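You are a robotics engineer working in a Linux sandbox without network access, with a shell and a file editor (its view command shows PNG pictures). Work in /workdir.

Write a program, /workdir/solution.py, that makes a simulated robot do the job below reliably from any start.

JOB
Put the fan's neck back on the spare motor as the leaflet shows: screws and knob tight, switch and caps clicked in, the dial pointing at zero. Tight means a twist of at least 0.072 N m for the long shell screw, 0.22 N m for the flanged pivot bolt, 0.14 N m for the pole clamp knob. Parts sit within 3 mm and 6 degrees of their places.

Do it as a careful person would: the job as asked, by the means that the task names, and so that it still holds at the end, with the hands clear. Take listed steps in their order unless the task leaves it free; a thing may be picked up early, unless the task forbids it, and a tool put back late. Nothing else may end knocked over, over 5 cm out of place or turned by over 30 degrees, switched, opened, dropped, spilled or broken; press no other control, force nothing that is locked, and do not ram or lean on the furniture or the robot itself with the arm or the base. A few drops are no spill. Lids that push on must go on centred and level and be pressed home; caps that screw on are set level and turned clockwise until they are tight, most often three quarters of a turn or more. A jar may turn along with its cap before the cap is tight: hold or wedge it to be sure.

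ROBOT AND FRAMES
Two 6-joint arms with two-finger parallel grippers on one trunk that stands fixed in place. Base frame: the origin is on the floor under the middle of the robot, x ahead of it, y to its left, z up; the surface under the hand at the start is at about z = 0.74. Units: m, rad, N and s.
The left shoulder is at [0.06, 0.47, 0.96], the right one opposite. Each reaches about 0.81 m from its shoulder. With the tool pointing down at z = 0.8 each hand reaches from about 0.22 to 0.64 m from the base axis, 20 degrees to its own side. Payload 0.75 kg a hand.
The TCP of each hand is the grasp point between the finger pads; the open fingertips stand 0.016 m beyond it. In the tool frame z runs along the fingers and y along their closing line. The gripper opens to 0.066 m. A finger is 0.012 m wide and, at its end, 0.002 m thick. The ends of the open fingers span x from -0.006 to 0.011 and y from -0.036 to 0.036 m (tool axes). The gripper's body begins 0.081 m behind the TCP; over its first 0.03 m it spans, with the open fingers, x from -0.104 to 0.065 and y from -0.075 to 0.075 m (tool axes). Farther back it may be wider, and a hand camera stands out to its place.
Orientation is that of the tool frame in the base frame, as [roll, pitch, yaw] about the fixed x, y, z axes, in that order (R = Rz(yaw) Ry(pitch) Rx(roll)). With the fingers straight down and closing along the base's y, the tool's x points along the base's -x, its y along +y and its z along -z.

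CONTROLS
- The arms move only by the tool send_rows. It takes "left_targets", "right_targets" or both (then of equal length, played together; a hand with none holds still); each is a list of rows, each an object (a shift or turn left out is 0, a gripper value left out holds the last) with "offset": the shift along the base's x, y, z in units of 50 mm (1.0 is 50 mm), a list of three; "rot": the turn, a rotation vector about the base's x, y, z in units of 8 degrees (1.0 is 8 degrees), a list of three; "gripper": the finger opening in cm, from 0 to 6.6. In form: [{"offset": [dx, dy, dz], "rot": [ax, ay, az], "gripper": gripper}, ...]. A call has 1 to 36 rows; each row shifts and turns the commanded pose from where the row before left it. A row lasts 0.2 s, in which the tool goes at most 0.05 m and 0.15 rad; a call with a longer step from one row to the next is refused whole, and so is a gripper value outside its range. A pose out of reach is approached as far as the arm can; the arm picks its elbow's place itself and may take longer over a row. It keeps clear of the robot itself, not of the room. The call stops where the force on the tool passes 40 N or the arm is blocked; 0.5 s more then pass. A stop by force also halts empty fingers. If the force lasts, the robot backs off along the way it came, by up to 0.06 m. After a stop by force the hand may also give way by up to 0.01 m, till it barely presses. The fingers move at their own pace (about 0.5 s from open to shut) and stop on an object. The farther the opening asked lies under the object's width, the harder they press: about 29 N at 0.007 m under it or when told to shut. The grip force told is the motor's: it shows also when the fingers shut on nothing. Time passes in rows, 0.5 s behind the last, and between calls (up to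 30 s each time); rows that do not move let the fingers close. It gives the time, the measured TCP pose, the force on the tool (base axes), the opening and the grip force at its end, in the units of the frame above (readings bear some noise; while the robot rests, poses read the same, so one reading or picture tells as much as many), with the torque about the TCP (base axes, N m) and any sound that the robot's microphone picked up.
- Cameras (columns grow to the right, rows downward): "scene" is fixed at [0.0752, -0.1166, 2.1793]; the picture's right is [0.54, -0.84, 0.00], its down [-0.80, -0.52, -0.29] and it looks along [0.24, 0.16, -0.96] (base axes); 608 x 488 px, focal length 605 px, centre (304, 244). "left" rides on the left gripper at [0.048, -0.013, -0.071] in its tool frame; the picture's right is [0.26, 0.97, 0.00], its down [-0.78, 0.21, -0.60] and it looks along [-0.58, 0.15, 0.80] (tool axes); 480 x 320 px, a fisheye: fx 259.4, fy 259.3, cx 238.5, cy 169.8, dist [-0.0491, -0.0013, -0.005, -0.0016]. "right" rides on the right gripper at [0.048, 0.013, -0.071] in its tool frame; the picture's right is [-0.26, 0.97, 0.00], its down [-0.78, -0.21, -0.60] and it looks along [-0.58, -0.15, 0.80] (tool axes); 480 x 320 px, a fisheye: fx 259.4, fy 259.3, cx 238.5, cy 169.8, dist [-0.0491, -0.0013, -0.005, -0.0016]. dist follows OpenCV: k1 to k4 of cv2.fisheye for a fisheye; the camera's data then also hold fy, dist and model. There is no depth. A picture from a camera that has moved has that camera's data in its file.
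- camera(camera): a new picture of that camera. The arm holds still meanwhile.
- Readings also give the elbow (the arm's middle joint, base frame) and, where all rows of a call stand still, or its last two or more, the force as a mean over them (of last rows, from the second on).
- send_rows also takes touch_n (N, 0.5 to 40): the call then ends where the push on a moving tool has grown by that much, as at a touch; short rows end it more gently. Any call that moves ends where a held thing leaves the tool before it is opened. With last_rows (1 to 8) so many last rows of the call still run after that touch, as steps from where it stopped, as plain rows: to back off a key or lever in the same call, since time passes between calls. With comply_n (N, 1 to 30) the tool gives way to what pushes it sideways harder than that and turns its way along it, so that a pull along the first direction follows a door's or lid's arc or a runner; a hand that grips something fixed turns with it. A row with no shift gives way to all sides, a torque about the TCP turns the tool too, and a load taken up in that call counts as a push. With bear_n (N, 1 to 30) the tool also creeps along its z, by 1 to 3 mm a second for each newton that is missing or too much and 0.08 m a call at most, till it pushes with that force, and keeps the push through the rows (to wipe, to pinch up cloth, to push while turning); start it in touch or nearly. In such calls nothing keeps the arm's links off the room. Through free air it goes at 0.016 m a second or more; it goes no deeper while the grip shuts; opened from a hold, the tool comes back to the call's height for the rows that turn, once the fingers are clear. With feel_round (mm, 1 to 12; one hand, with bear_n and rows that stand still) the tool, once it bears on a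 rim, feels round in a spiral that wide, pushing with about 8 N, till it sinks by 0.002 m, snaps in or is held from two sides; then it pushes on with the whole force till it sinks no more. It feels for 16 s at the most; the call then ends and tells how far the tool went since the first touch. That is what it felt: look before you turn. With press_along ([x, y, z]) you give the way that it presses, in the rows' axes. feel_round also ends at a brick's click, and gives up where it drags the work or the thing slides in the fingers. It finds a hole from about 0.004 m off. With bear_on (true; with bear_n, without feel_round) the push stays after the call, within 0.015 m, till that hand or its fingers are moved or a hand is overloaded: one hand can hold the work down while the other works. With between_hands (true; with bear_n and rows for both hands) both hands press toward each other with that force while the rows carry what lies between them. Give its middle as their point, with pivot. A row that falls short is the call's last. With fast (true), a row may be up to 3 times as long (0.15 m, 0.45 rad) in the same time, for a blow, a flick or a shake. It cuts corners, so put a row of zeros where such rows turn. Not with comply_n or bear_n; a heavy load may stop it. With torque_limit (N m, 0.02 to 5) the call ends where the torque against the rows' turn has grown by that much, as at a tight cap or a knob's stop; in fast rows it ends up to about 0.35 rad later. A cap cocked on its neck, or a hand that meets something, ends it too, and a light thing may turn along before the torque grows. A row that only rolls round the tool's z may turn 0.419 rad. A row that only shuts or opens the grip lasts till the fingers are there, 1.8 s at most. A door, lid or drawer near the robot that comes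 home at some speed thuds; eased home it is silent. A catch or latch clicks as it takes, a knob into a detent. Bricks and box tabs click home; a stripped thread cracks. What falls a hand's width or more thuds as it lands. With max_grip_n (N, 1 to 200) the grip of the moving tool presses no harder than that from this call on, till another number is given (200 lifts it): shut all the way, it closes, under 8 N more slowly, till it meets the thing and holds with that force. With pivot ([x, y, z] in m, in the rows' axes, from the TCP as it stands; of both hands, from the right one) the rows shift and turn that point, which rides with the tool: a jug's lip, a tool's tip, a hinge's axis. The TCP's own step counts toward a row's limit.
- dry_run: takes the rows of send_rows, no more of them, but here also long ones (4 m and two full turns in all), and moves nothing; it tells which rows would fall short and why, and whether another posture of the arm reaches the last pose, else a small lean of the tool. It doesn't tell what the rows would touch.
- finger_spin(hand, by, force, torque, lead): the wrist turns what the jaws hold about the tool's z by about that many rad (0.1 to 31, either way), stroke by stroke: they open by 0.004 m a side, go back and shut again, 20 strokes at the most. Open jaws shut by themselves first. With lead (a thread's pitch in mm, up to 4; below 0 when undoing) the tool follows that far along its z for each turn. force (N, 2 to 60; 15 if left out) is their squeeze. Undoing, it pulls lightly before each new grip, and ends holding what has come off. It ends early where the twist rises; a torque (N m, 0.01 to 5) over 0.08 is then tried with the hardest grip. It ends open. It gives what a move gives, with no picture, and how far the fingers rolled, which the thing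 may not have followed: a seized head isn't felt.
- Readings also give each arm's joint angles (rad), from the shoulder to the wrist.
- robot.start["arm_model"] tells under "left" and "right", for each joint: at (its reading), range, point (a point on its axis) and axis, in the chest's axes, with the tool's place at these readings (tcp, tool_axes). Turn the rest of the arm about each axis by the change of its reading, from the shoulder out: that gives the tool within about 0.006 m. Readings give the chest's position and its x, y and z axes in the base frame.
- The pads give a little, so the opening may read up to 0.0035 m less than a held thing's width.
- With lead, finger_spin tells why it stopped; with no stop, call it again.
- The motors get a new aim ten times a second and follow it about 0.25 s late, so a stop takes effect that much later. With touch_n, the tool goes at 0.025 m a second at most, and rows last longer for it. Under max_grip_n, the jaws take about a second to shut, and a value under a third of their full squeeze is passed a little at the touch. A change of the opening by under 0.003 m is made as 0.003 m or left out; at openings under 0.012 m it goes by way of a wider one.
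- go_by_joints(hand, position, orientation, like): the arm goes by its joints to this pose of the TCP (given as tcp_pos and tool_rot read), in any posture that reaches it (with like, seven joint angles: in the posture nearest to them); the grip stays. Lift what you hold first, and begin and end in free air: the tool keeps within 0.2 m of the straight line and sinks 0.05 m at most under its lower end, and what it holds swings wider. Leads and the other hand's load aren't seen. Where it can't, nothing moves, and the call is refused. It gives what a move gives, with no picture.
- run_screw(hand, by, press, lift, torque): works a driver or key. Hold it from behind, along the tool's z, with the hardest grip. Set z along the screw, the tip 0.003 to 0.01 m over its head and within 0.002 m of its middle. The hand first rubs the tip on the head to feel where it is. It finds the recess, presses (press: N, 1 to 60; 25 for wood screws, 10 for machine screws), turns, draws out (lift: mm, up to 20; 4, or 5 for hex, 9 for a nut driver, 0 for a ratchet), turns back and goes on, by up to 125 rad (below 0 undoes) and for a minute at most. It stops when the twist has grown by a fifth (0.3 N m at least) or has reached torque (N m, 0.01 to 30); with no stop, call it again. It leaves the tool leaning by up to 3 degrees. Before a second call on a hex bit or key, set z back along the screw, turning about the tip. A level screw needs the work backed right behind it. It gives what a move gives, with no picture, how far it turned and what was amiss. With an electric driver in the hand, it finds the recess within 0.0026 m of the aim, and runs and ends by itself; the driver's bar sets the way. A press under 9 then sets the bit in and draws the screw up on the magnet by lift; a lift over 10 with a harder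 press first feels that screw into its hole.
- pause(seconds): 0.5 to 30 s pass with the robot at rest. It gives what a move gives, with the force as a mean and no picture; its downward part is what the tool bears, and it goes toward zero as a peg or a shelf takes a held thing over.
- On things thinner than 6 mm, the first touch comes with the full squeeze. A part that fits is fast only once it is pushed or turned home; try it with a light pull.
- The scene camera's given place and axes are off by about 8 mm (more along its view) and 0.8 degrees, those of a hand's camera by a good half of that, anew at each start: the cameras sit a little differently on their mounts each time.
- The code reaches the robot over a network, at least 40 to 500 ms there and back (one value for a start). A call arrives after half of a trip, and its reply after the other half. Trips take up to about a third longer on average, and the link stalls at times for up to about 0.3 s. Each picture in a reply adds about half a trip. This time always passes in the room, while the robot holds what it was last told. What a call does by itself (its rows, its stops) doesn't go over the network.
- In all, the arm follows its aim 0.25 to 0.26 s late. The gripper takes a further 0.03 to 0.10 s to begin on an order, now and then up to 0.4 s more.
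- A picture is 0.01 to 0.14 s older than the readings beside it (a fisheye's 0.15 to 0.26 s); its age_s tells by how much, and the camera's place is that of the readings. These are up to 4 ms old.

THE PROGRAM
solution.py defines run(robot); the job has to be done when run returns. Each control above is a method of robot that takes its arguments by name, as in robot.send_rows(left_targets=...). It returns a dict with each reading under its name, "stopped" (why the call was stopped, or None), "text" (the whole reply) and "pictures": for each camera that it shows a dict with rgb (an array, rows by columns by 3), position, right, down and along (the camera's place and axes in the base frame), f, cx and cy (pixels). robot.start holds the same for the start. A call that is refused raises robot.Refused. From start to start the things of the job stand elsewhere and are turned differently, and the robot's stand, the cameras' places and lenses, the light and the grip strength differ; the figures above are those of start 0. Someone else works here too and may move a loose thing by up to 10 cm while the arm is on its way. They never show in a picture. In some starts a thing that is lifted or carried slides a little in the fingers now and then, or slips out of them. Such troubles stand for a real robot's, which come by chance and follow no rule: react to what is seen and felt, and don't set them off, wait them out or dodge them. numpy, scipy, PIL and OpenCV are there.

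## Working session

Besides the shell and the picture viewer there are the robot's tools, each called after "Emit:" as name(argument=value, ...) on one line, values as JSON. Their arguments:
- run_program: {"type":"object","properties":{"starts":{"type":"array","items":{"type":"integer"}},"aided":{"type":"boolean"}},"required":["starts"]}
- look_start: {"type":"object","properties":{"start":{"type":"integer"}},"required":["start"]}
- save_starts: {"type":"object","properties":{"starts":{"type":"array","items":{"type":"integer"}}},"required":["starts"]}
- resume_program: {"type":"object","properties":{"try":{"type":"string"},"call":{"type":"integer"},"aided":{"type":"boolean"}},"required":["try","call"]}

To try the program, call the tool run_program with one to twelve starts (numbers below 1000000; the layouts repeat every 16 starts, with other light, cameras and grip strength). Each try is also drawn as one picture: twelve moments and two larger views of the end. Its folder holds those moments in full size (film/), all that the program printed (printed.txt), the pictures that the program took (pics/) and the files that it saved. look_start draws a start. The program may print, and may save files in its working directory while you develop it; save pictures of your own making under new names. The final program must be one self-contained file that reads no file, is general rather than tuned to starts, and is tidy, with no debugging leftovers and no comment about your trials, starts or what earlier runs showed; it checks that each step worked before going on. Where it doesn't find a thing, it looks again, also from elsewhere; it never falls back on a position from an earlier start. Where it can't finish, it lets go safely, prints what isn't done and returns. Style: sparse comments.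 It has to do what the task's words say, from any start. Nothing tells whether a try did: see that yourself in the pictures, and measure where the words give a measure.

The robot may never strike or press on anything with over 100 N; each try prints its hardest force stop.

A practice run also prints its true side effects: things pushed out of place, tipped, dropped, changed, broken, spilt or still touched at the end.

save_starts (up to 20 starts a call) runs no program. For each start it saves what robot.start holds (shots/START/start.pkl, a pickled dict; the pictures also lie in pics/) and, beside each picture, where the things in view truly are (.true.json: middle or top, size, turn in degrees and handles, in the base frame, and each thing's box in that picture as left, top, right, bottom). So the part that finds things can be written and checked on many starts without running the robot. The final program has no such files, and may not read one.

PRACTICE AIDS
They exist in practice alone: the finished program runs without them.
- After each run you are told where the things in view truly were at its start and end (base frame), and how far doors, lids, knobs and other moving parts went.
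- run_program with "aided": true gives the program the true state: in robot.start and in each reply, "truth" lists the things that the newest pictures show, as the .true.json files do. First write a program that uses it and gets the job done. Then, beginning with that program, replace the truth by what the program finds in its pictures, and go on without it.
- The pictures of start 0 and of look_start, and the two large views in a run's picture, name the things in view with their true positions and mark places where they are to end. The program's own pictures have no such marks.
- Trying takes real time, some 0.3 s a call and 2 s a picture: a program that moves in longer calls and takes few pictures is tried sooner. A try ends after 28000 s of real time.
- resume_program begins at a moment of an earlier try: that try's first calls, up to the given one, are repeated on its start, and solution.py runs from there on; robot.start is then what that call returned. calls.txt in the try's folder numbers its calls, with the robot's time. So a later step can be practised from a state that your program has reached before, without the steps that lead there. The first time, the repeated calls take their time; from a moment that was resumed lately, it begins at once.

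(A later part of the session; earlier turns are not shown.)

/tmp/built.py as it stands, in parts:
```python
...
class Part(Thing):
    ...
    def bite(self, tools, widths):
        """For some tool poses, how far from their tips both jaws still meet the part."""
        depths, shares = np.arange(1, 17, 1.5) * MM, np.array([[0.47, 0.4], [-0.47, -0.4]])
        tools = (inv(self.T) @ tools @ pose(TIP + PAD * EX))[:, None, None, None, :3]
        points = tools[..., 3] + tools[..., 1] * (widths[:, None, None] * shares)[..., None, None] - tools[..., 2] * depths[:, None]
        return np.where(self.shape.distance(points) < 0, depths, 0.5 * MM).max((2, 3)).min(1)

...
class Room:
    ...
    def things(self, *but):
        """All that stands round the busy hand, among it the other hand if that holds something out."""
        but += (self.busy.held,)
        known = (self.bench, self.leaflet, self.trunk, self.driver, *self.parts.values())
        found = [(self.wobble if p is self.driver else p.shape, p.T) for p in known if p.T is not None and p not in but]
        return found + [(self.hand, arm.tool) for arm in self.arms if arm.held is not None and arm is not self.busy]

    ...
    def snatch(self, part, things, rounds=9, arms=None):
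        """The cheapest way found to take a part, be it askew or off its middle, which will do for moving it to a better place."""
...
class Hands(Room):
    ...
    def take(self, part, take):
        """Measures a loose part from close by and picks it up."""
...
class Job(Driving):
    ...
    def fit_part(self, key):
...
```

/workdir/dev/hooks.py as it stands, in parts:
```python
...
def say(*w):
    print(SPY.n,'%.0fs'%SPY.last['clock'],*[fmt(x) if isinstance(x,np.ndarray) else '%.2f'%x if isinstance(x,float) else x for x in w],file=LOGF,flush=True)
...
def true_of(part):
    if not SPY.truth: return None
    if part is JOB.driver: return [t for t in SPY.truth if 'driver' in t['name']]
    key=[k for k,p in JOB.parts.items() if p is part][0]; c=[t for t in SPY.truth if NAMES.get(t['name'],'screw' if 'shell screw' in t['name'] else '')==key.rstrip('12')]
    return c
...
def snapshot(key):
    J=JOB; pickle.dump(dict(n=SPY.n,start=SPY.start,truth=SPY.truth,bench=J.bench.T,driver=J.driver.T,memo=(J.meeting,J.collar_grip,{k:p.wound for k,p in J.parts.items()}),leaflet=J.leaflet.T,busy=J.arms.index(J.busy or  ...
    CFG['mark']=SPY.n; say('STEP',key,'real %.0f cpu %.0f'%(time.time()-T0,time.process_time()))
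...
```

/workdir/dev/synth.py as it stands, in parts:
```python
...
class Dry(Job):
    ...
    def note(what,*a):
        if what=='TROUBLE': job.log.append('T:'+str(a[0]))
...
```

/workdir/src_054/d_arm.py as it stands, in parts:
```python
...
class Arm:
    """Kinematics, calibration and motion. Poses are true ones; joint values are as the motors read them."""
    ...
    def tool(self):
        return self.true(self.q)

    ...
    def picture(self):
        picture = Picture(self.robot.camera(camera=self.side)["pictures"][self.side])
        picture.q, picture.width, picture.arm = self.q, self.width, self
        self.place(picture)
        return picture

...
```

View /tmp/a.png

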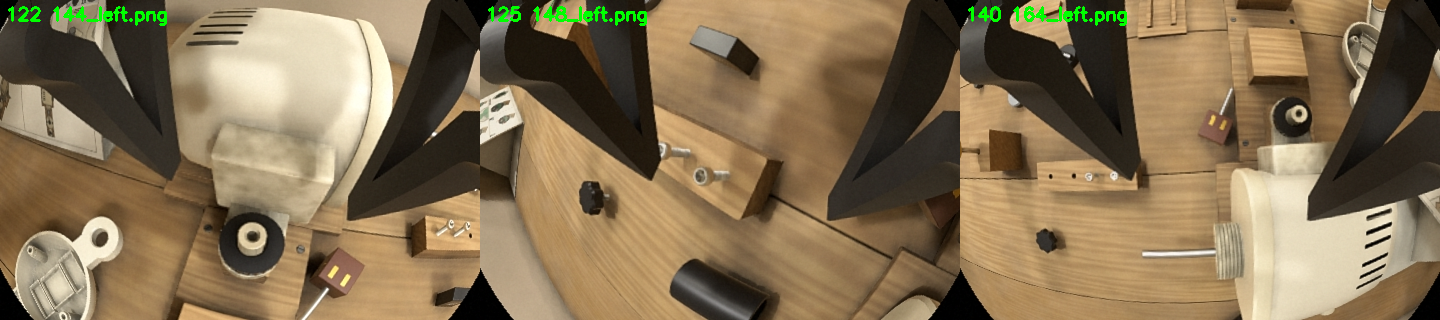

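```bash
cd /workdir/dev; export OMP_NUM_THREADS=1 OPENBLAS_NUM_THREADS=1; cat >> m_job.py <<'EOF'
def shot(job,arm,part,name):
    p=arm.picture(); cv2.imwrite('ov/%04d_%s.jpg'%(SPY.n,name),p.rgb[::-1,::-1,::-1].clip(0,255).astype('u1'))
    for t in true_of(part) or (): say('TRUE',name,np.array(t['centre'])*1000,'tilt',t['tilt'],'yaw',t['yaw'],'w %.1f'%(arm.width*1000))
def exp_take(job,key,ring=True):
    import sys
    if ring: job.fit_part('ring')
    part,grip=job.parts[key],Arm.grip
    def new(arm,opening,*a,**k):
        if sys._getframe(1).f_code.co_name=='take' and opening==0:
            shot(job,arm,part,'before'); snapshot('grip'); grip(arm,opening,*a,**k); shot(job,arm,part,'after')
        else: grip(arm,opening,*a,**k)
    Arm.grip=new
    snapshot('take'); take=job.snatch(part,job.things(part)); note('route',part,take,True); pickle.dump((take.arm.side,*take[2:],part.T),open('take.pkl','wb'))
    say('bite',part.bite(take.tool[None],part.widths[take.grip][None])*1000)
    try: job.take(part,take); print('TOOK')
    except Trouble as e: say('FAILED',e); print('FAILED',e)
    shot(job,take.arm,part,'lifted'); raise SystemExit
EOF
grep -n "def sleeve_shape" -A4 ../src/b_shapes.py; grep -n "def picture" -A14 ../src/d_arm.py; grep -n "class Picture" -A22 ../src/c_vision.py; python mk.py m_job.py "dict(limit=1500, calls=900, steps=[], first='exp_take(job,\"sleeve\")')"
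```

```text
185:def sleeve_shape():
186-    half = 26.5
187-    return Shape([tube(15.9, -half, half, 13.0)])
188-
189-
188:    def picture(self):
189-        picture = Picture(self.robot.camera(camera=self.side)["pictures"][self.side])
190-        picture.q, picture.width, picture.arm = self.q, self.width, self
191-        self.place(picture)
192-        return picture
193-
194-    def sight_fingers(self, picture):
195-        solids = [Hull(s.corners / MM + [0, side * picture.width / MM / 2, 0], i == 0)
196-                  for side in (1, -1) for i, s in enumerate(FINGERS[side].solids)]
197-        picture.blockers = []
198-        fit = self.compare(picture, Shape(solids), self.true(picture.q), [], carried=True, **WIDE_SEARCH)
199-        self.learn(picture, self.true(picture.q), fit, carried=True)
200-        self.place(picture)
201-
202-    # motion
17:class Picture:
18-    """A fisheye picture. T is the camera's pose; blockers are shapes that ride with it."""
19-
20-    def __init__(self, data):
21-        self.rgb = np.ascontiguousarray(data["rgb"])
22-        self.f, self.c, self.k = np.array([data["f"], data["fy"]]), np.array([data["cx"], data["cy"]]), data["dist"]
23-        self.T = frame_of(data)
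24-        self.light = cv2.GaussianBlur(cv2.LUT(self.rgb, (np.arange(256, dtype="f4") / 255) ** GAMMA), (0, 0), 0.6)
25-        self.size = np.array(self.rgb.shape[1::-1])
26-        self.blockers, self.maps = [], {}
27-
28-    def stretch(self, theta):
29-        u, k = np.minimum(theta, 1.35) ** 2, self.k
30-        return 1 + u * (k[0] + u * (k[1] + u * (k[2] + u * k[3])))
31-
32-    def project(self, X):
33-        r = np.hypot(X[..., 0], X[..., 1]) + 1e-12
34-        theta = np.arctan2(r, X[..., 2])
35-        return X[..., :2] * (theta * self.stretch(theta) / r)[..., None] * self.f + self.c
36-
37-    def rays(self, uv):
38-        m = (np.asarray(uv, float) - self.c) / self.f
39-        theta = r = np.linalg.norm(m, axis=-1, keepdims=True) + 1e-12
```

Emit:
run_program(starts=[620,204,220,1004,1020,1036,1052,1068,1084,1100,1116,1132], aided=true)

```text
start 620: the program ran to its end; ended at 269 s after 145 calls; force stops 0; side effects: neck sleeve is still touched; picture: runs/056_start620/film.png
truly, at the start (base frame, m): toothed tilt ring middle [0.296, -0.024, 0.744], turned 44.0 degrees; lower neck shell middle [0.416, 0.333, 0.757], turned -118.0 degrees; black capacitor middle [0.49, -0.031, 0.755], turned -98.0 degrees; orange terminal block middle [0.303, 0.2, 0.752], turned 54.0 degrees; black pole sleeve middle [0.628, 0.032, 0.756], turned -171.0 degrees; upper neck shell middle [0.361, 0.579, 0.758], turned -83.0 degrees; red fibre washer middle [0.38, -0.013, 0.742], turned -93.0 degrees; rotary speed switch middle [0.498, 0.118, 0.754], turned 153.0 degrees; long shell screw middle [0.555, 0.008, 0.766], turned -90.0 degrees; flanged pivot bolt middle [0.321, 0.035, 0.749], turned -100.0 degrees; grey pivot cap middle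 [0.442, -0.158, 0.747], turned -41.0 degrees; pointer dial middle [0.404, -0.072, 0.751], turned -119.0 degrees; rubber cord bush middle [0.403, -0.266, 0.749], turned -106.0 degrees; pole clamp knob middle [0.638, -0.11, 0.753], turned -64.0 degrees; yellow cross screwdriver middle [0.519, -0.175, 0.848], turned 83.0 degrees
truly, at the end (base frame, m): lower neck shell middle [0.416, 0.333, 0.757], turned -118.0 degrees; black capacitor middle [0.49, -0.031, 0.755], turned -98.0 degrees; orange terminal block middle [0.303, 0.2, 0.752], turned 54.0 degrees; black pole sleeve middle [0.56, 0.032, 0.82], turned -170.0 degrees; upper neck shell middle [0.361, 0.579, 0.758], turned -83.0 degrees; red fibre washer middle [0.38, -0.013, 0.742], turned -93.0 degrees; rotary speed switch middle [0.498, 0.118, 0.754], turned 153.0 degrees; long shell screw middle [0.555, 0.008, 0.766], turned -90.0 degrees; long shell screw middle [0.555, -0.02, 0.766], turned -90.0 degrees; flanged pivot bolt middle [0.321, 0.035, 0.749], turned -100.0 degrees; grey pivot cap middle [0.442, -0.158, 0.747], turned -41.0 degrees; pointer dial middle [0.404, -0.072, 0.751], turned -119.0 degrees; rubber cord bush middle [0.403, -0.266, 0.749], turned -106.0 degrees; pole clamp knob middle [0.638, -0.11, 0.753], turned -64.0 degrees; yellow cross screwdriver middle [0.519, -0.175, 0.848], turned 83.0 degrees; new propeller middle [0.368, -0.566, 0.757], turned -40.0 degrees
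TOOK
e "<string>", line 1, in <module>
  File "solution.py", line 2956, in exp_take
    shot(job,take.arm,part,'lifted'); raise SystemExit
                                      ^^^^^^^^^^^^^^^^
SystemExit

start 204: the program ran to its end; ended at 249 s after 127 calls; force stops 0; side effects: neck long screw1 is still touched; picture: runs/056_start204/film.png
truly, at the start (base frame, m): toothed tilt ring middle [0.296, -0.024, 0.744], turned 44.0 degrees; lower neck shell middle [0.416, 0.333, 0.757], turned -118.0 degrees; black capacitor middle [0.49, -0.031, 0.755], turned -98.0 degrees; orange terminal block middle [0.303, 0.2, 0.752], turned 54.0 degrees; black pole sleeve middle [0.628, 0.032, 0.756], turned -171.0 degrees; upper neck shell middle [0.361, 0.579, 0.758], turned -83.0 degrees; red fibre washer middle [0.38, -0.013, 0.742], turned -93.0 degrees; rotary speed switch middle [0.498, 0.118, 0.754], turned 153.0 degrees; long shell screw middle [0.555, 0.008, 0.766], turned -90.0 degrees; long shell screw middle [0.555, -0.02, 0.766], turned -90.0 degrees; flanged pivot bolt middle [0.321, 0.035, 0.749], turned -100.0 degrees; grey pivot cap middle [0.442, -0.158, 0.747], turned -41.0 degrees; pointer dial middle [0.404, -0.072, 0.751], turned -119.0 degrees; rubber cord bush middle [0.403, -0.266, 0.749], turned -106.0 degrees; pole clamp knob middle [0.638, -0.11, 0.753], turned -64.0 degrees; yellow cross screwdriver middle [0.519, -0.175, 0.848], turned 83.0 degrees
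truly, at the end (base frame, m): toothed tilt ring middle [0.51, 0.179, 0.802], turned 104.0 degrees; lower neck shell middle [0.416, 0.333, 0.757], turned -118.0 degrees; black capacitor middle [0.49, -0.031, 0.755], turned -98.0 degrees; black pole sleeve middle [0.662, 0.034, 0.756], turned -100.0 degrees; upper neck shell middle [0.361, 0.579, 0.758], turned -83.0 degrees; red fibre washer middle [0.38, -0.013, 0.742], turned -93.0 degrees; rotary speed switch middle [0.498, 0.118, 0.754], turned 153.0 degrees; long shell screw middle [0.555, 0.009, 0.766], turned -73.0 degrees; long shell screw middle [0.555, -0.02, 0.766], turned -90.0 degrees; flanged pivot bolt middle [0.321, 0.035, 0.749], turned -100.0 degrees; grey pivot cap middle [0.442, -0.158, 0.747], turned -41.0 degrees; pointer dial middle [0.404, -0.072, 0.751], turned -119.0 degrees; rubber cord bush middle [0.403, -0.266, 0.749], turned -106.0 degrees; pole clamp knob middle [0.638, -0.11, 0.753], turned -64.0 degrees; yellow cross screwdriver middle [0.519, -0.175, 0.848], turned 83.0 degrees; new propeller middle [0.368, -0.566, 0.757], turned -40.0 degrees
FAILED the pole sleeve isn't in the fingers
e "<string>", line 1, in <module>
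  File "solution.py", line 2956, in exp_take
    shot(job,take.arm,part,'lifted'); raise SystemExit
                                      ^^^^^^^^^^^^^^^^
SystemExit

start 220: the program ran to its end; ended at 291 s after 128 calls; force stops 0; side effects: none; picture: runs/056_start220/film.png
truly, at the start (base frame, m): toothed tilt ring middle [0.296, -0.024, 0.744], turned 44.0 degrees; lower neck shell middle [0.416, 0.333, 0.757], turned -118.0 degrees; black capacitor middle [0.49, -0.031, 0.755], turned -98.0 degrees; orange terminal block middle [0.303, 0.2, 0.752], turned 54.0 degrees; black pole sleeve middle [0.628, 0.032, 0.756], turned -171.0 degrees; upper neck shell middle [0.361, 0.579, 0.758], turned -83.0 degrees; red fibre washer middle [0.38, -0.013, 0.742], turned -93.0 degrees; rotary speed switch middle [0.498, 0.118, 0.754], turned 153.0 degrees; long shell screw middle [0.555, 0.008, 0.766], turned -90.0 degrees; flanged pivot bolt middle [0.321, 0.035, 0.749], turned -100.0 degrees; grey pivot cap middle [0.442, -0.158, 0.747], turned -41.0 degrees; pointer dial middle [0.404, -0.072, 0.751], turned -119.0 degrees; rubber cord bush middle [0.403, -0.266, 0.749], turned -106.0 degrees; pole clamp knob middle [0.638, -0.11, 0.753], turned -64.0 degrees; yellow cross screwdriver middle [0.519, -0.175, 0.848], turned 83.0 degrees
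truly, at the end (base frame, m): toothed tilt ring middle [0.509, 0.18, 0.802], turned 104.0 degrees; lower neck shell middle [0.416, 0.333, 0.757], turned -118.0 degrees; black capacitor middle [0.49, -0.031, 0.755], turned -98.0 degrees; orange terminal block middle [0.303, 0.2, 0.752], turned 54.0 degrees; black pole sleeve middle [0.785, 0.145, 0.756], turned -134.0 degrees; upper neck shell middle [0.361, 0.579, 0.758], turned -83.0 degrees; red fibre washer middle [0.38, -0.013, 0.742], turned -93.0 degrees; rotary speed switch middle [0.498, 0.118, 0.754], turned 153.0 degrees; long shell screw middle [0.554, 0.007, 0.766], turned -90.0 degrees; long shell screw middle [0.555, -0.02, 0.766], turned -90.0 degrees; flanged pivot bolt middle [0.321, 0.035, 0.749], turned -100.0 degrees; grey pivot cap middle [0.442, -0.158, 0.747], turned -41.0 degrees; pointer dial middle [0.404, -0.072, 0.751], turned -119.0 degrees; rubber cord bush middle [0.403, -0.266, 0.749], turned -106.0 degrees; pole clamp knob middle [0.638, -0.11, 0.753], turned -64.0 degrees; yellow cross screwdriver middle [0.519, -0.175, 0.848], turned 83.0 degrees
FAILED the pole sleeve isn't in the fingers
e "<string>", line 1, in <module>
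  File "solution.py", line 2956, in exp_take
    shot(job,take.arm,part,'lifted'); raise SystemExit
                                      ^^^^^^^^^^^^^^^^
SystemExit

start 1004: the program ran to its end; ended at 272 s after 135 calls; force stops 0; side effects: neck sleeve is still touched; picture: runs/056_start1004/film.png
truly, at the start (base frame, m): toothed tilt ring middle [0.296, -0.024, 0.744], turned 44.0 degrees; lower neck shell middle [0.416, 0.333, 0.757], turned -118.0 degrees; black capacitor middle [0.49, -0.031, 0.755], turned -98.0 degrees; orange terminal block middle [0.303, 0.2, 0.752], turned 54.0 degrees; black pole sleeve middle [0.628, 0.032, 0.756], turned -171.0 degrees; upper neck shell middle [0.361, 0.579, 0.758], turned -83.0 degrees; red fibre washer middle [0.38, -0.013, 0.742], turned -93.0 degrees; rotary speed switch middle [0.498, 0.118, 0.754], turned 153.0 degrees; long shell screw middle [0.555, 0.008, 0.766], turned -90.0 degrees; long shell screw middle [0.555, -0.02, 0.766], turned -90.0 degrees; flanged pivot bolt middle [0.321, 0.035, 0.749], turned -100.0 degrees; grey pivot cap middle [0.442, -0.158, 0.747], turned -41.0 degrees; pointer dial middle [0.404, -0.072, 0.751], turned -119.0 degrees; rubber cord bush middle [0.403, -0.266, 0.749], turned -106.0 degrees; pole clamp knob middle [0.638, -0.11, 0.753], turned -64.0 degrees; yellow cross screwdriver middle [0.519, -0.175, 0.848], turned 83.0 degrees
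truly, at the end (base frame, m): toothed tilt ring middle [0.511, 0.18, 0.802], turned 105.0 degrees; lower neck shell middle [0.416, 0.333, 0.757], turned -118.0 degrees; black capacitor middle [0.49, -0.031, 0.755], turned -98.0 degrees; orange terminal block middle [0.303, 0.2, 0.752], turned 54.0 degrees; black pole sleeve middle [0.585, 0.032, 0.824], turned -166.0 degrees; upper neck shell middle [0.361, 0.579, 0.758], turned -83.0 degrees; red fibre washer middle [0.38, -0.013, 0.742], turned -93.0 degrees; rotary speed switch middle [0.498, 0.118, 0.754], turned 153.0 degrees; long shell screw middle [0.555, 0.008, 0.766], turned -90.0 degrees; long shell screw middle [0.555, -0.02, 0.766], turned -90.0 degrees; flanged pivot bolt middle [0.321, 0.035, 0.749], turned -100.0 degrees; grey pivot cap middle [0.442, -0.158, 0.747], turned -41.0 degrees; pointer dial middle [0.404, -0.072, 0.751], turned -119.0 degrees; rubber cord bush middle [0.403, -0.266, 0.749], turned -106.0 degrees; pole clamp knob middle [0.638, -0.11, 0.753], turned -64.0 degrees; yellow cross screwdriver middle [0.519, -0.175, 0.848], turned 83.0 degrees
TOOK
e "<string>", line 1, in <module>
  File "solution.py", line 2956, in exp_take
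    shot(job,take.arm,part,'lifted'); raise SystemExit
                                      ^^^^^^^^^^^^^^^^
SystemExit

start 1020: the program ran to its end; ended at 267 s after 136 calls; force stops 0; side effects: neck sleeve is still touched; picture: runs/056_start1020/film.png
truly, at the start (base frame, m): toothed tilt ring middle [0.296, -0.024, 0.744], turned 44.0 degrees; lower neck shell middle [0.416, 0.333, 0.757], turned -118.0 degrees; black capacitor middle [0.49, -0.031, 0.755], turned -98.0 degrees; orange terminal block middle [0.303, 0.2, 0.752], turned 54.0 degrees; black pole sleeve middle [0.628, 0.032, 0.756], turned -171.0 degrees; upper neck shell middle [0.361, 0.579, 0.758], turned -83.0 degrees; red fibre washer middle [0.38, -0.013, 0.742], turned -93.0 degrees; rotary speed switch middle [0.498, 0.118, 0.754], turned 153.0 degrees; long shell screw middle [0.555, 0.008, 0.766], turned -90.0 degrees; long shell screw middle [0.555, -0.02, 0.766], turned -90.0 degrees; flanged pivot bolt middle [0.321, 0.035, 0.749], turned -100.0 degrees; grey pivot cap middle [0.442, -0.158, 0.747], turned -41.0 degrees; pointer dial middle [0.404, -0.072, 0.751], turned -119.0 degrees; rubber cord bush middle [0.403, -0.266, 0.749], turned -106.0 degrees; pole clamp knob middle [0.638, -0.11, 0.753], turned -64.0 degrees; yellow cross screwdriver middle [0.519, -0.175, 0.848], turned 83.0 degrees
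truly, at the end (base frame, m): toothed tilt ring middle [0.51, 0.18, 0.802], turned 105.0 degrees; lower neck shell middle [0.416, 0.333, 0.757], turned -118.0 degrees; black capacitor middle [0.49, -0.031, 0.755], turned -98.0 degrees; orange terminal block middle [0.303, 0.2, 0.752], turned 54.0 degrees; black pole sleeve middle [0.584, 0.032, 0.821], turned -169.0 degrees; upper neck shell middle [0.361, 0.579, 0.758], turned -83.0 degrees; red fibre washer middle [0.38, -0.013, 0.742], turned -93.0 degrees; rotary speed switch middle [0.498, 0.118, 0.754], turned 153.0 degrees; long shell screw middle [0.555, 0.008, 0.766], turned -90.0 degrees; long shell screw middle [0.555, -0.02, 0.766], turned -90.0 degrees; flanged pivot bolt middle [0.321, 0.035, 0.749], turned -100.0 degrees; grey pivot cap middle [0.442, -0.158, 0.747], turned -41.0 degrees; pointer dial middle [0.404, -0.072, 0.751], turned -119.0 degrees; rubber cord bush middle [0.403, -0.266, 0.749], turned -106.0 degrees; pole clamp knob middle [0.638, -0.11, 0.753], turned -64.0 degrees; yellow cross screwdriver middle [0.519, -0.175, 0.848], turned 83.0 degrees
TOOK
e "<string>", line 1, in <module>
  File "solution.py", line 2956, in exp_take
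    shot(job,take.arm,part,'lifted'); raise SystemExit
                                      ^^^^^^^^^^^^^^^^
SystemExit

start 1036: the program ran to its end; ended at 256 s after 145 calls; force stops 0; side effects: neck sleeve is still touched; picture: runs/056_start1036/film.png
truly, at the start (base frame, m): toothed tilt ring middle [0.296, -0.024, 0.744], turned 44.0 degrees; lower neck shell middle [0.416, 0.333, 0.757], turned -118.0 degrees; black capacitor middle [0.49, -0.031, 0.755], turned -98.0 degrees; orange terminal block middle [0.303, 0.2, 0.752], turned 54.0 degrees; black pole sleeve middle [0.628, 0.032, 0.756], turned -171.0 degrees; upper neck shell middle [0.361, 0.579, 0.758], turned -83.0 degrees; red fibre washer middle [0.38, -0.013, 0.742], turned -93.0 degrees; rotary speed switch middle [0.498, 0.118, 0.754], turned 153.0 degrees; flanged pivot bolt middle [0.321, 0.035, 0.749], turned -100.0 degrees; grey pivot cap middle [0.442, -0.158, 0.747], turned -41.0 degrees; pointer dial middle [0.404, -0.072, 0.751], turned -119.0 degrees; rubber cord bush middle [0.403, -0.266, 0.749], turned -106.0 degrees; pole clamp knob middle [0.638, -0.11, 0.753], turned -64.0 degrees; yellow cross screwdriver middle [0.519, -0.175, 0.848], turned 83.0 degrees
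truly, at the end (base frame, m): toothed tilt ring middle [0.51, 0.18, 0.802], turned 104.0 degrees; lower neck shell middle [0.416, 0.333, 0.757], turned -118.0 degrees; orange terminal block middle [0.303, 0.2, 0.752], turned 54.0 degrees; black pole sleeve middle [0.616, 0.036, 0.77], turned -162.0 degrees; upper neck shell middle [0.361, 0.579, 0.758], turned -83.0 degrees; red fibre washer middle [0.38, -0.013, 0.742], turned -93.0 degrees; rotary speed switch middle [0.498, 0.118, 0.754], turned 153.0 degrees; long shell screw middle [0.555, 0.008, 0.766], turned -90.0 degrees; long shell screw middle [0.555, -0.02, 0.766], turned -90.0 degrees; flanged pivot bolt middle [0.321, 0.035, 0.749], turned -100.0 degrees; grey pivot cap middle [0.442, -0.158, 0.747], turned -41.0 degrees; pointer dial middle [0.404, -0.072, 0.751], turned -119.0 degrees; rubber cord bush middle [0.403, -0.266, 0.749], turned -106.0 degrees; pole clamp knob middle [0.638, -0.11, 0.753], turned -64.0 degrees; yellow cross screwdriver middle [0.519, -0.175, 0.848], turned 83.0 degrees; new propeller middle [0.368, -0.566, 0.757], turned -40.0 degrees
FAILED the left arm was stopped
e "<string>", line 1, in <module>
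  File "solution.py", line 2956, in exp_take
    shot(job,take.arm,part,'lifted'); raise SystemExit
                                      ^^^^^^^^^^^^^^^^
SystemExit

start 1052: the program ran to its end; ended at 272 s after 142 calls; force stops 0; side effects: none; picture: runs/056_start1052/film.png
truly, at the start (base frame, m): toothed tilt ring middle [0.296, -0.024, 0.744], turned 44.0 degrees; lower neck shell middle [0.415, 0.333, 0.757], turned -118.0 degrees; black capacitor middle [0.49, -0.031, 0.755], turned -98.0 degrees; orange terminal block middle [0.303, 0.2, 0.752], turned 54.0 degrees; black pole sleeve middle [0.628, 0.032, 0.756], turned -171.0 degrees; upper neck shell middle [0.361, 0.579, 0.758], turned -83.0 degrees; red fibre washer middle [0.38, -0.013, 0.742], turned -93.0 degrees; rotary speed switch middle [0.498, 0.118, 0.754], turned 153.0 degrees; long shell screw middle [0.555, 0.008, 0.766], turned -90.0 degrees; long shell screw middle [0.555, -0.02, 0.766], turned -90.0 degrees; flanged pivot bolt middle [0.321, 0.035, 0.749], turned -100.0 degrees; grey pivot cap middle [0.442, -0.158, 0.747], turned -40.0 degrees; pointer dial middle [0.404, -0.072, 0.751], turned -119.0 degrees; rubber cord bush middle [0.403, -0.266, 0.749], turned -106.0 degrees; pole clamp knob middle [0.638, -0.11, 0.753], turned -64.0 degrees; yellow cross screwdriver middle [0.519, -0.175, 0.848], turned 83.0 degrees
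truly, at the end (base frame, m): toothed tilt ring middle [0.51, 0.181, 0.802], turned 104.0 degrees; lower neck shell middle [0.415, 0.333, 0.757], turned -118.0 degrees; black capacitor middle [0.49, -0.031, 0.755], turned -98.0 degrees; orange terminal block middle [0.303, 0.2, 0.752], turned 54.0 degrees; black pole sleeve middle [0.875, 0.257, 0.756], turned 21.0 degrees; upper neck shell middle [0.361, 0.579, 0.758], turned -83.0 degrees; red fibre washer middle [0.38, -0.013, 0.742], turned -93.0 degrees; rotary speed switch middle [0.498, 0.118, 0.754], turned 153.0 degrees; long shell screw middle [0.555, 0.008, 0.766], turned -90.0 degrees; long shell screw middle [0.555, -0.02, 0.766], turned -90.0 degrees; flanged pivot bolt middle [0.321, 0.035, 0.749], turned -100.0 degrees; grey pivot cap middle [0.442, -0.158, 0.747], turned -40.0 degrees; pointer dial middle [0.404, -0.072, 0.751], turned -119.0 degrees; rubber cord bush middle [0.403, -0.266, 0.749], turned -106.0 degrees; pole clamp knob middle [0.638, -0.11, 0.753], turned -64.0 degrees; yellow cross screwdriver middle [0.519, -0.175, 0.848], turned 83.0 degrees
FAILED the left arm was stopped
e "<string>", line 1, in <module>
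  File "solution.py", line 2956, in exp_take
    shot(job,take.arm,part,'lifted'); raise SystemExit
                                      ^^^^^^^^^^^^^^^^
SystemExit

start 1068: the program ran to its end; ended at 269 s after 142 calls; force stops 0; side effects: neck sleeve is still touched; picture: runs/056_start1068/film.png
truly, at the start (base frame, m): toothed tilt ring middle [0.296, -0.024, 0.744], turned 44.0 degrees; lower neck shell middle [0.416, 0.333, 0.757], turned -118.0 degrees; black capacitor middle [0.49, -0.031, 0.755], turned -98.0 degrees; orange terminal block middle [0.303, 0.2, 0.752], turned 54.0 degrees; black pole sleeve middle [0.628, 0.032, 0.756], turned -171.0 degrees; upper neck shell middle [0.361, 0.579, 0.758], turned -83.0 degrees; red fibre washer middle [0.38, -0.013, 0.742], turned -93.0 degrees; rotary speed switch middle [0.498, 0.118, 0.754], turned 153.0 degrees; long shell screw middle [0.555, 0.008, 0.766], turned -90.0 degrees; long shell screw middle [0.555, -0.02, 0.766], turned -90.0 degrees; flanged pivot bolt middle [0.321, 0.035, 0.749], turned -100.0 degrees; grey pivot cap middle [0.442, -0.158, 0.747], turned -41.0 degrees; pointer dial middle [0.404, -0.072, 0.751], turned -119.0 degrees; rubber cord bush middle [0.403, -0.266, 0.749], turned -106.0 degrees; pole clamp knob middle [0.638, -0.11, 0.753], turned -64.0 degrees; yellow cross screwdriver middle [0.519, -0.175, 0.848], turned 83.0 degrees
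truly, at the end (base frame, m): lower neck shell middle [0.416, 0.333, 0.757], turned -118.0 degrees; black capacitor middle [0.49, -0.031, 0.755], turned -98.0 degrees; orange terminal block middle [0.303, 0.2, 0.752], turned 54.0 degrees; black pole sleeve middle [0.619, 0.036, 0.768], turned -164.0 degrees; upper neck shell middle [0.361, 0.579, 0.758], turned -83.0 degrees; red fibre washer middle [0.38, -0.013, 0.742], turned -93.0 degrees; rotary speed switch middle [0.498, 0.118, 0.754], turned 153.0 degrees; long shell screw middle [0.555, 0.008, 0.766], turned -90.0 degrees; long shell screw middle [0.555, -0.02, 0.766], turned -90.0 degrees; flanged pivot bolt middle [0.321, 0.035, 0.749], turned -100.0 degrees; grey pivot cap middle [0.442, -0.158, 0.747], turned -41.0 degrees; pointer dial middle [0.404, -0.072, 0.751], turned -119.0 degrees; rubber cord bush middle [0.403, -0.266, 0.749], turned -106.0 degrees; pole clamp knob middle [0.638, -0.11, 0.753], turned -64.0 degrees; yellow cross screwdriver middle [0.519, -0.175, 0.848], turned 83.0 degrees; new propeller middle [0.368, -0.566, 0.757], turned -40.0 degrees
FAILED the left arm was stopped
e "<string>", line 1, in <module>
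  File "solution.py", line 2956, in exp_take
    shot(job,take.arm,part,'lifted'); raise SystemExit
                                      ^^^^^^^^^^^^^^^^
SystemExit

start 1084: the program ran to its end; ended at 304 s after 142 calls; force stops 0; side effects: neck sleeve is still touched; picture: runs/056_start1084/film.png
truly, at the start (base frame, m): toothed tilt ring middle [0.296, -0.024, 0.744], turned 44.0 degrees; lower neck shell middle [0.416, 0.333, 0.757], turned -118.0 degrees; black capacitor middle [0.49, -0.031, 0.755], turned -98.0 degrees; orange terminal block middle [0.303, 0.2, 0.752], turned 54.0 degrees; black pole sleeve middle [0.628, 0.032, 0.756], turned -171.0 degrees; upper neck shell middle [0.361, 0.579, 0.758], turned -83.0 degrees; red fibre washer middle [0.38, -0.013, 0.742], turned -93.0 degrees; rotary speed switch middle [0.498, 0.118, 0.754], turned 153.0 degrees; flanged pivot bolt middle [0.321, 0.035, 0.749], turned -100.0 degrees; grey pivot cap middle [0.442, -0.158, 0.747], turned -41.0 degrees; pointer dial middle [0.404, -0.072, 0.751], turned -119.0 degrees; rubber cord bush middle [0.403, -0.266, 0.749], turned -106.0 degrees; pole clamp knob middle [0.638, -0.11, 0.753], turned -64.0 degrees; yellow cross screwdriver middle [0.519, -0.175, 0.848], turned 83.0 degrees
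truly, at the end (base frame, m): toothed tilt ring middle [0.509, 0.18, 0.802], turned 103.0 degrees; lower neck shell middle [0.416, 0.333, 0.757], turned -118.0 degrees; black capacitor middle [0.49, -0.031, 0.755], turned -98.0 degrees; orange terminal block middle [0.303, 0.2, 0.752], turned 54.0 degrees; black pole sleeve middle [0.556, 0.036, 0.822], turned -160.0 degrees; upper neck shell middle [0.361, 0.579, 0.758], turned -83.0 degrees; red fibre washer middle [0.38, -0.013, 0.742], turned -93.0 degrees; rotary speed switch middle [0.498, 0.118, 0.754], turned 153.0 degrees; long shell screw middle [0.555, 0.008, 0.766], turned -90.0 degrees; long shell screw middle [0.555, -0.02, 0.766], turned -90.0 degrees; flanged pivot bolt middle [0.321, 0.035, 0.749], turned -100.0 degrees; grey pivot cap middle [0.442, -0.158, 0.747], turned -41.0 degrees; pointer dial middle [0.404, -0.072, 0.751], turned -119.0 degrees; rubber cord bush middle [0.403, -0.266, 0.749], turned -106.0 degrees; pole clamp knob middle [0.638, -0.11, 0.753], turned -64.0 degrees; yellow cross screwdriver middle [0.519, -0.175, 0.848], turned 83.0 degrees
TOOK
e "<string>", line 1, in <module>
  File "solution.py", line 2956, in exp_take
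    shot(job,take.arm,part,'lifted'); raise SystemExit
                                      ^^^^^^^^^^^^^^^^
SystemExit

start 1100: the program ran to its end; ended at 251 s after 128 calls; force stops 0; side effects: neck sleeve is still touched; picture: runs/056_start1100/film.png
truly, at the start (base frame, m): toothed tilt ring middle [0.296, -0.024, 0.744], turned 44.0 degrees; lower neck shell middle [0.415, 0.333, 0.757], turned -118.0 degrees; black capacitor middle [0.49, -0.031, 0.755], turned -98.0 degrees; orange terminal block middle [0.303, 0.2, 0.752], turned 54.0 degrees; black pole sleeve middle [0.628, 0.032, 0.756], turned -171.0 degrees; upper neck shell middle [0.361, 0.579, 0.758], turned -83.0 degrees; red fibre washer middle [0.38, -0.013, 0.742], turned -93.0 degrees; rotary speed switch middle [0.498, 0.118, 0.754], turned 153.0 degrees; flanged pivot bolt middle [0.321, 0.035, 0.749], turned -100.0 degrees; grey pivot cap middle [0.442, -0.158, 0.747], turned -40.0 degrees; pointer dial middle [0.404, -0.072, 0.751], turned -119.0 degrees; rubber cord bush middle [0.403, -0.266, 0.749], turned -106.0 degrees; pole clamp knob middle [0.638, -0.11, 0.753], turned -64.0 degrees; yellow cross screwdriver middle [0.519, -0.175, 0.848], turned 83.0 degrees
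truly, at the end (base frame, m): toothed tilt ring middle [0.509, 0.18, 0.802], turned 104.0 degrees; lower neck shell middle [0.415, 0.333, 0.757], turned -118.0 degrees; black capacitor middle [0.49, -0.031, 0.755], turned -98.0 degrees; black pole sleeve middle [0.571, 0.033, 0.821], turned -159.0 degrees; upper neck shell middle [0.361, 0.579, 0.758], turned -83.0 degrees; red fibre washer middle [0.38, -0.013, 0.742], turned -93.0 degrees; rotary speed switch middle [0.498, 0.118, 0.754], turned 153.0 degrees; long shell screw middle [0.555, 0.008, 0.766], turned -90.0 degrees; long shell screw middle [0.555, -0.02, 0.766], turned -90.0 degrees; flanged pivot bolt middle [0.321, 0.035, 0.749], turned -100.0 degrees; grey pivot cap middle [0.442, -0.158, 0.747], turned -40.0 degrees; pointer dial middle [0.404, -0.072, 0.751], turned -119.0 degrees; rubber cord bush middle [0.403, -0.266, 0.749], turned -106.0 degrees; pole clamp knob middle [0.638, -0.11, 0.753], turned -64.0 degrees; yellow cross screwdriver middle [0.519, -0.175, 0.848], turned 83.0 degrees; new propeller middle [0.368, -0.566, 0.757], turned -40.0 degrees
TOOK
e "<string>", line 1, in <module>
  File "solution.py", line 2956, in exp_take
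    shot(job,take.arm,part,'lifted'); raise SystemExit
                                      ^^^^^^^^^^^^^^^^
SystemExit

start 1116: the program ran to its end; ended at 248 s after 134 calls; force stops 0; side effects: neck sleeve is still touched; picture: runs/056_start1116/film.png
truly, at the start (base frame, m): toothed tilt ring middle [0.296, -0.024, 0.744], turned 44.0 degrees; lower neck shell middle [0.416, 0.333, 0.757], turned -118.0 degrees; black capacitor middle [0.49, -0.031, 0.755], turned -98.0 degrees; orange terminal block middle [0.303, 0.2, 0.752], turned 54.0 degrees; black pole sleeve middle [0.628, 0.032, 0.756], turned -171.0 degrees; upper neck shell middle [0.361, 0.579, 0.758], turned -83.0 degrees; red fibre washer middle [0.38, -0.013, 0.742], turned -93.0 degrees; rotary speed switch middle [0.498, 0.118, 0.754], turned 153.0 degrees; flanged pivot bolt middle [0.321, 0.035, 0.749], turned -100.0 degrees; grey pivot cap middle [0.442, -0.158, 0.747], turned -41.0 degrees; pointer dial middle [0.404, -0.072, 0.751], turned -119.0 degrees; rubber cord bush middle [0.403, -0.266, 0.749], turned -106.0 degrees; pole clamp knob middle [0.638, -0.11, 0.753], turned -64.0 degrees; yellow cross screwdriver middle [0.519, -0.175, 0.848], turned 83.0 degrees
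truly, at the end (base frame, m): toothed tilt ring middle [0.51, 0.18, 0.802], turned 104.0 degrees; lower neck shell middle [0.416, 0.333, 0.757], turned -118.0 degrees; black capacitor middle [0.49, -0.031, 0.755], turned -98.0 degrees; black pole sleeve middle [0.622, 0.021, 0.767], turned -125.0 degrees; upper neck shell middle [0.361, 0.579, 0.758], turned -83.0 degrees; red fibre washer middle [0.38, -0.013, 0.742], turned -93.0 degrees; rotary speed switch middle [0.498, 0.118, 0.754], turned 153.0 degrees; long shell screw middle [0.556, 0.007, 0.766], turned -108.0 degrees; long shell screw middle [0.555, -0.02, 0.766], turned -90.0 degrees; flanged pivot bolt middle [0.321, 0.035, 0.749], turned -100.0 degrees; grey pivot cap middle [0.442, -0.158, 0.747], turned -41.0 degrees; pointer dial middle [0.404, -0.072, 0.751], turned -119.0 degrees; rubber cord bush middle [0.403, -0.266, 0.749], turned -106.0 degrees; pole clamp knob middle [0.638, -0.11, 0.753], turned -64.0 degrees; yellow cross screwdriver middle [0.519, -0.175, 0.848], turned 83.0 degrees; new propeller middle [0.368, -0.566, 0.757], turned -40.0 degrees
FAILED the pole sleeve isn't in the fingers
e "<string>", line 1, in <module>
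  File "solution.py", line 2956, in exp_take
    shot(job,take.arm,part,'lifted'); raise SystemExit
                                      ^^^^^^^^^^^^^^^^
SystemExit

start 1132: the program ran to its end; ended at 266 s after 138 calls; force stops 0; side effects: neck sleeve is still touched; picture: runs/056_start1132/film.png
truly, at the start (base frame, m): toothed tilt ring middle [0.296, -0.024, 0.744], turned 44.0 degrees; lower neck shell middle [0.416, 0.333, 0.757], turned -118.0 degrees; black capacitor middle [0.49, -0.031, 0.755], turned -98.0 degrees; orange terminal block middle [0.303, 0.2, 0.752], turned 54.0 degrees; black pole sleeve middle [0.628, 0.032, 0.756], turned -171.0 degrees; upper neck shell middle [0.361, 0.579, 0.758], turned -83.0 degrees; red fibre washer middle [0.38, -0.013, 0.742], turned -93.0 degrees; rotary speed switch middle [0.498, 0.118, 0.754], turned 153.0 degrees; long shell screw middle [0.555, 0.008, 0.766], turned -90.0 degrees; long shell screw middle [0.555, -0.02, 0.766], turned -90.0 degrees; flanged pivot bolt middle [0.321, 0.035, 0.749], turned -100.0 degrees; grey pivot cap middle [0.442, -0.158, 0.747], turned -41.0 degrees; pointer dial middle [0.404, -0.072, 0.751], turned -119.0 degrees; rubber cord bush middle [0.403, -0.266, 0.749], turned -106.0 degrees; pole clamp knob middle [0.638, -0.11, 0.753], turned -64.0 degrees; yellow cross screwdriver middle [0.519, -0.175, 0.848], turned 83.0 degrees
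truly, at the end (base frame, m): toothed tilt ring middle [0.51, 0.18, 0.802], turned 104.0 degrees; lower neck shell middle [0.416, 0.333, 0.757], turned -118.0 degrees; black capacitor middle [0.49, -0.031, 0.755], turned -98.0 degrees; orange terminal block middle [0.303, 0.2, 0.752], turned 54.0 degrees; black pole sleeve middle [0.583, 0.034, 0.821], turned -170.0 degrees; upper neck shell middle [0.361, 0.579, 0.758], turned -83.0 degrees; red fibre washer middle [0.38, -0.013, 0.742], turned -93.0 degrees; rotary speed switch middle [0.498, 0.118, 0.754], turned 153.0 degrees; long shell screw middle [0.555, 0.008, 0.766], turned -90.0 degrees; long shell screw middle [0.555, -0.02, 0.766], turned -90.0 degrees; flanged pivot bolt middle [0.321, 0.035, 0.749], turned -100.0 degrees; grey pivot cap middle [0.442, -0.158, 0.747], turned -41.0 degrees; pointer dial middle [0.404, -0.072, 0.751], turned -119.0 degrees; rubber cord bush middle [0.403, -0.266, 0.749], turned -106.0 degrees; pole clamp knob middle [0.638, -0.11, 0.753], turned -64.0 degrees; yellow cross screwdriver middle [0.519, -0.175, 0.848], turned 83.0 degrees
TOOK
e "<string>", line 1, in <module>
  File "solution.py", line 2956, in exp_take
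    shot(job,take.arm,part,'lifted'); raise SystemExit
                                      ^^^^^^^^^^^^^^^^
SystemExit
```

```bash
cd /workdir/runs; for s in 204 220 1036 1052 1116 620; do echo == $s; sed -n '/STEP take/,/Traceback/p' 056_start$s/log.txt | grep -v Traceback | cut -c1-170; done; python3 - <<'EOF'
import cv2,glob,numpy as np
rows=[]
for s in (204,220,1036,1052,1116):
    ims=[]
    for n in ('before','after','lifted'):
        f=glob.glob('/workdir/runs/056_start%d/ov/*_%s.jpg'%(s,n)); im=cv2.imread(f[0]) if f else np.zeros((320,480,3),'u1')
        cv2.putText(im,'%d %s'%(s,n),(5,20),0,0.6,(0,255,0),2); ims.append(im)
    rows.append(np.hstack(ims))
cv2.imwrite('/tmp/a.png',np.vstack(rows))
EOF
```

```text
== 204
116 234s STEP take real 429 cpu 39
116 234s route pole sleeve 8.33 left via tilt 52 slope -19 w 52 open 66
116 234s bite 4.0
119 242s refine pole sleeve n 100 score 0.68 moved 0.2,-0.3,-0.2 0.1,0.0,-0.0 est-true 0.6,0.6,-0.0 tilt 90/0 yaw -78/-171.0
121 246s settled -0.3,0.4,3.1 rot -0.1,-0.1,0.1 F -9.4,10.7,6.7 w 65.8 z 31.5
   s 0.5,-0.4,2.9 Fz7;   s 0.0,-0.2,0.2 Fz6;124 247s TRUE before 628.0,32.0,756.0 tilt 0 yaw -171.00 w 65.8
124 247s STEP grip real 440 cpu 42
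126 249s TRUE after 662.0,34.0,756.0 tilt 15 yaw -100.00 w 0.0
126 249s gripped 1.7,-3.9,6.3 rot -0.9,-0.4,0.2 F -0.6,0.9,4.3 w 0.0 z 34.6
126 249s FAILED the pole sleeve isn't in the fingers
127 249s TRUE lifted 662.0,34.0,756.0 tilt 15 yaw -100.00 w 0.0
== 220
117 271s STEP take real 433 cpu 38
117 271s route pole sleeve 8.32 left via tilt 53 slope -20 w 52 open 66
117 271s bite 4.0
120 281s refine pole sleeve n 106 score 0.75 moved 1.0,0.3,0.2 -0.1,-0.0,-0.0 est-true 0.7,0.3,-0.1 tilt 90/0 yaw 103/-171.0
122 286s settled -0.3,0.1,3.9 rot -0.4,-0.1,0.3 F -13.2,14.1,7.1 w 65.8 z 33.3
   s 0.0,-0.4,0.7 Fz7;   s 0.1,-0.4,-0.2 Fz8;125 288s TRUE before 629.0,32.0,756.0 tilt 0 yaw -171.00 w 65.8
125 288s STEP grip real 447 cpu 41
127 290s TRUE after 737.0,96.0,756.0 tilt 33 yaw -134.00 w 0.0
127 290s gripped -0.8,-3.5,0.5 rot -0.4,-0.1,-0.4 F -11.6,13.3,5.8 w 0.0 z 29.9
127 290s FAILED the pole sleeve isn't in the fingers
128 290s TRUE lifted 770.0,129.0,756.0 tilt 162 yaw 46.00 w 0.0
== 1036
126 232s STEP take real 271 cpu 44
126 232s route pole sleeve 9.33 left via tilt 53 slope -23 w 52 open 66
126 232s bite 4.0
129 241s refine pole sleeve n 102 score 0.71 moved -0.0,0.3,-0.1 0.0,0.0,-0.5 est-true 1.2,1.2,-0.4 tilt 90/0 yaw -78/-171.0
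134 247s settled 0.4,-0.3,6.1 rot 0.1,-0.7,-0.2 F 6.3,-5.4,-3.6 w 66.0 z 35.5
   s 1.1,-1.0,4.8 Fz5;   s 1.1,-0.7,3.7 Fz5;   s 0.6,-0.8,3.1 Fz4;   s 0.5,-1.2,3.1 Fz5;   s -0.2,-0.9,0.2 Fz8;140 250s TRUE before 623.0,30.0,756.0 tilt 22 yaw -170.00 w
140 250s STEP grip real 289 cpu 47
142 252s TRUE after 619.0,32.0,757.0 tilt 35 yaw -156.00 w 46.2
142 252s gripped -0.5,-2.5,1.8 rot 0.2,-0.2,-0.2 F -12.8,11.4,8.6 w 46.2 z 31.3
143 255s TEXT stopped in row 3 (left hand): the held thing left the tool; the commanded pose is now the measured one
144 256s FAILED the left arm was stopped
145 256s TRUE lifted 616.0,36.0,770.0 tilt 75 yaw -162.00 w 4.1
== 1052
126 247s STEP take real 442 cpu 43
126 247s route pole sleeve 8.07 left via tilt 51 slope -21 w 52 open 66
126 247s bite 4.0
129 257s refine pole sleeve n 92 score 0.60 moved 0.3,-0.3,-0.0 -0.1,-0.0,-0.7 est-true 0.6,0.3,0.1 tilt 90/0 yaw 100/-171.0
131 261s settled -0.5,-0.8,6.1 rot -0.4,-0.2,-0.1 F -8.6,8.7,5.6 w 65.9 z 36.0
   s -0.0,-1.3,2.6 Fz7;   s 1.6,-1.3,4.4 Fz4;   s 2.0,-1.6,4.9 Fz4;   s 1.4,-1.0,2.0 Fz5;   s 1.3,-0.1,0.5 Fz8;137 265s TRUE before 629.0,32.0,756.0 tilt 0 yaw -171.00 w 
137 265s STEP grip real 454 cpu 46
139 267s TRUE after 629.0,31.0,756.0 tilt 0 yaw -170.00 w 57.4
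139 267s gripped 0.7,0.1,-1.3 rot -0.2,-0.1,-0.1 F -8.1,8.6,5.8 w 57.4 z 28.6
140 271s TEXT stopped in row 4 (left hand): the held thing left the tool; the commanded pose is now the measured one
141 272s FAILED the left arm was stopped
142 272s TRUE lifted 875.0,257.0,756.0 tilt 158 yaw 21.00 w 0.0
== 1116
120 230s STEP take real 278 cpu 42
120 230s route pole sleeve 8.91 left via tilt 54 slope -21 w 52 open 66
120 230s bite 4.0
123 239s refine pole sleeve n 103 score 0.71 moved -0.0,0.3,-0.0 -0.1,-0.0,-0.5 est-true 0.9,1.1,-0.3 tilt 90/0 yaw -67/-171.0
125 242s settled 0.5,0.5,4.1 rot -0.3,-0.2,0.2 F -12.3,13.2,6.6 w 65.8 z 33.6
   s 0.8,-1.6,4.2 Fz6;   s 0.4,-1.8,2.4 Fz5;   s 0.6,-1.8,2.1 Fz6;   s 0.6,-1.8,2.1 Fz6;   s -0.3,-1.8,-0.1 Fz6;131 246s TRUE before 623.0,30.0,756.0 tilt 22 yaw -171.00 
131 246s STEP grip real 295 cpu 46
133 248s TRUE after 622.0,21.0,767.0 tilt 51 yaw -125.00 w 4.7
133 248s gripped -6.2,-20.2,15.4 rot -1.0,-1.6,-1.9 F -1.1,-2.7,9.8 w 4.7 z 44.6
133 248s FAILED the pole sleeve isn't in the fingers
134 248s TRUE lifted 622.0,21.0,767.0 tilt 51 yaw -125.00 w 4.7
== 620
129 244s STEP take real 440 cpu 44
129 244s route pole sleeve 7.61 left via tilt 49 slope 19 w 52 open 66
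129 244s bite 4.0
132 255s refine pole sleeve n 191 score 0.65 moved 0.4,-0.3,-0.4 0.3,0.1,-0.3 est-true 1.0,0.4,-0.1 tilt 90/0 yaw -80/-171.0
137 261s settled -0.4,-0.6,2.3 rot 0.1,-0.3,-0.4 F 10.3,-11.3,-4.8 w 65.7 z 27.9
   s -0.5,-0.4,0.6 Fz6;   s -0.9,0.0,-0.5 Fz6;140 262s TRUE before 628.0,32.0,756.0 tilt 0 yaw -171.00 w 65.7
140 262s STEP grip real 452 cpu 46
142 264s TRUE after 629.0,32.0,756.0 tilt 0 yaw -171.00 w 56.1
142 264s gripped -0.4,-0.2,-0.4 rot 0.6,0.0,-0.4 F -12.8,13.1,6.3 w 56.1 z 25.2
144 268s grasp pole sleeve n 248 score 0.67 moved 0.7,1.7,0.2 15.1,3.7,2.0 est-true 0.2,0.5,0.6 tilt 93/1 yaw 96/-170.0
145 268s TRUE lifted 560.0,32.0,820.0 tilt 1 yaw -170.00 w 56.1
```

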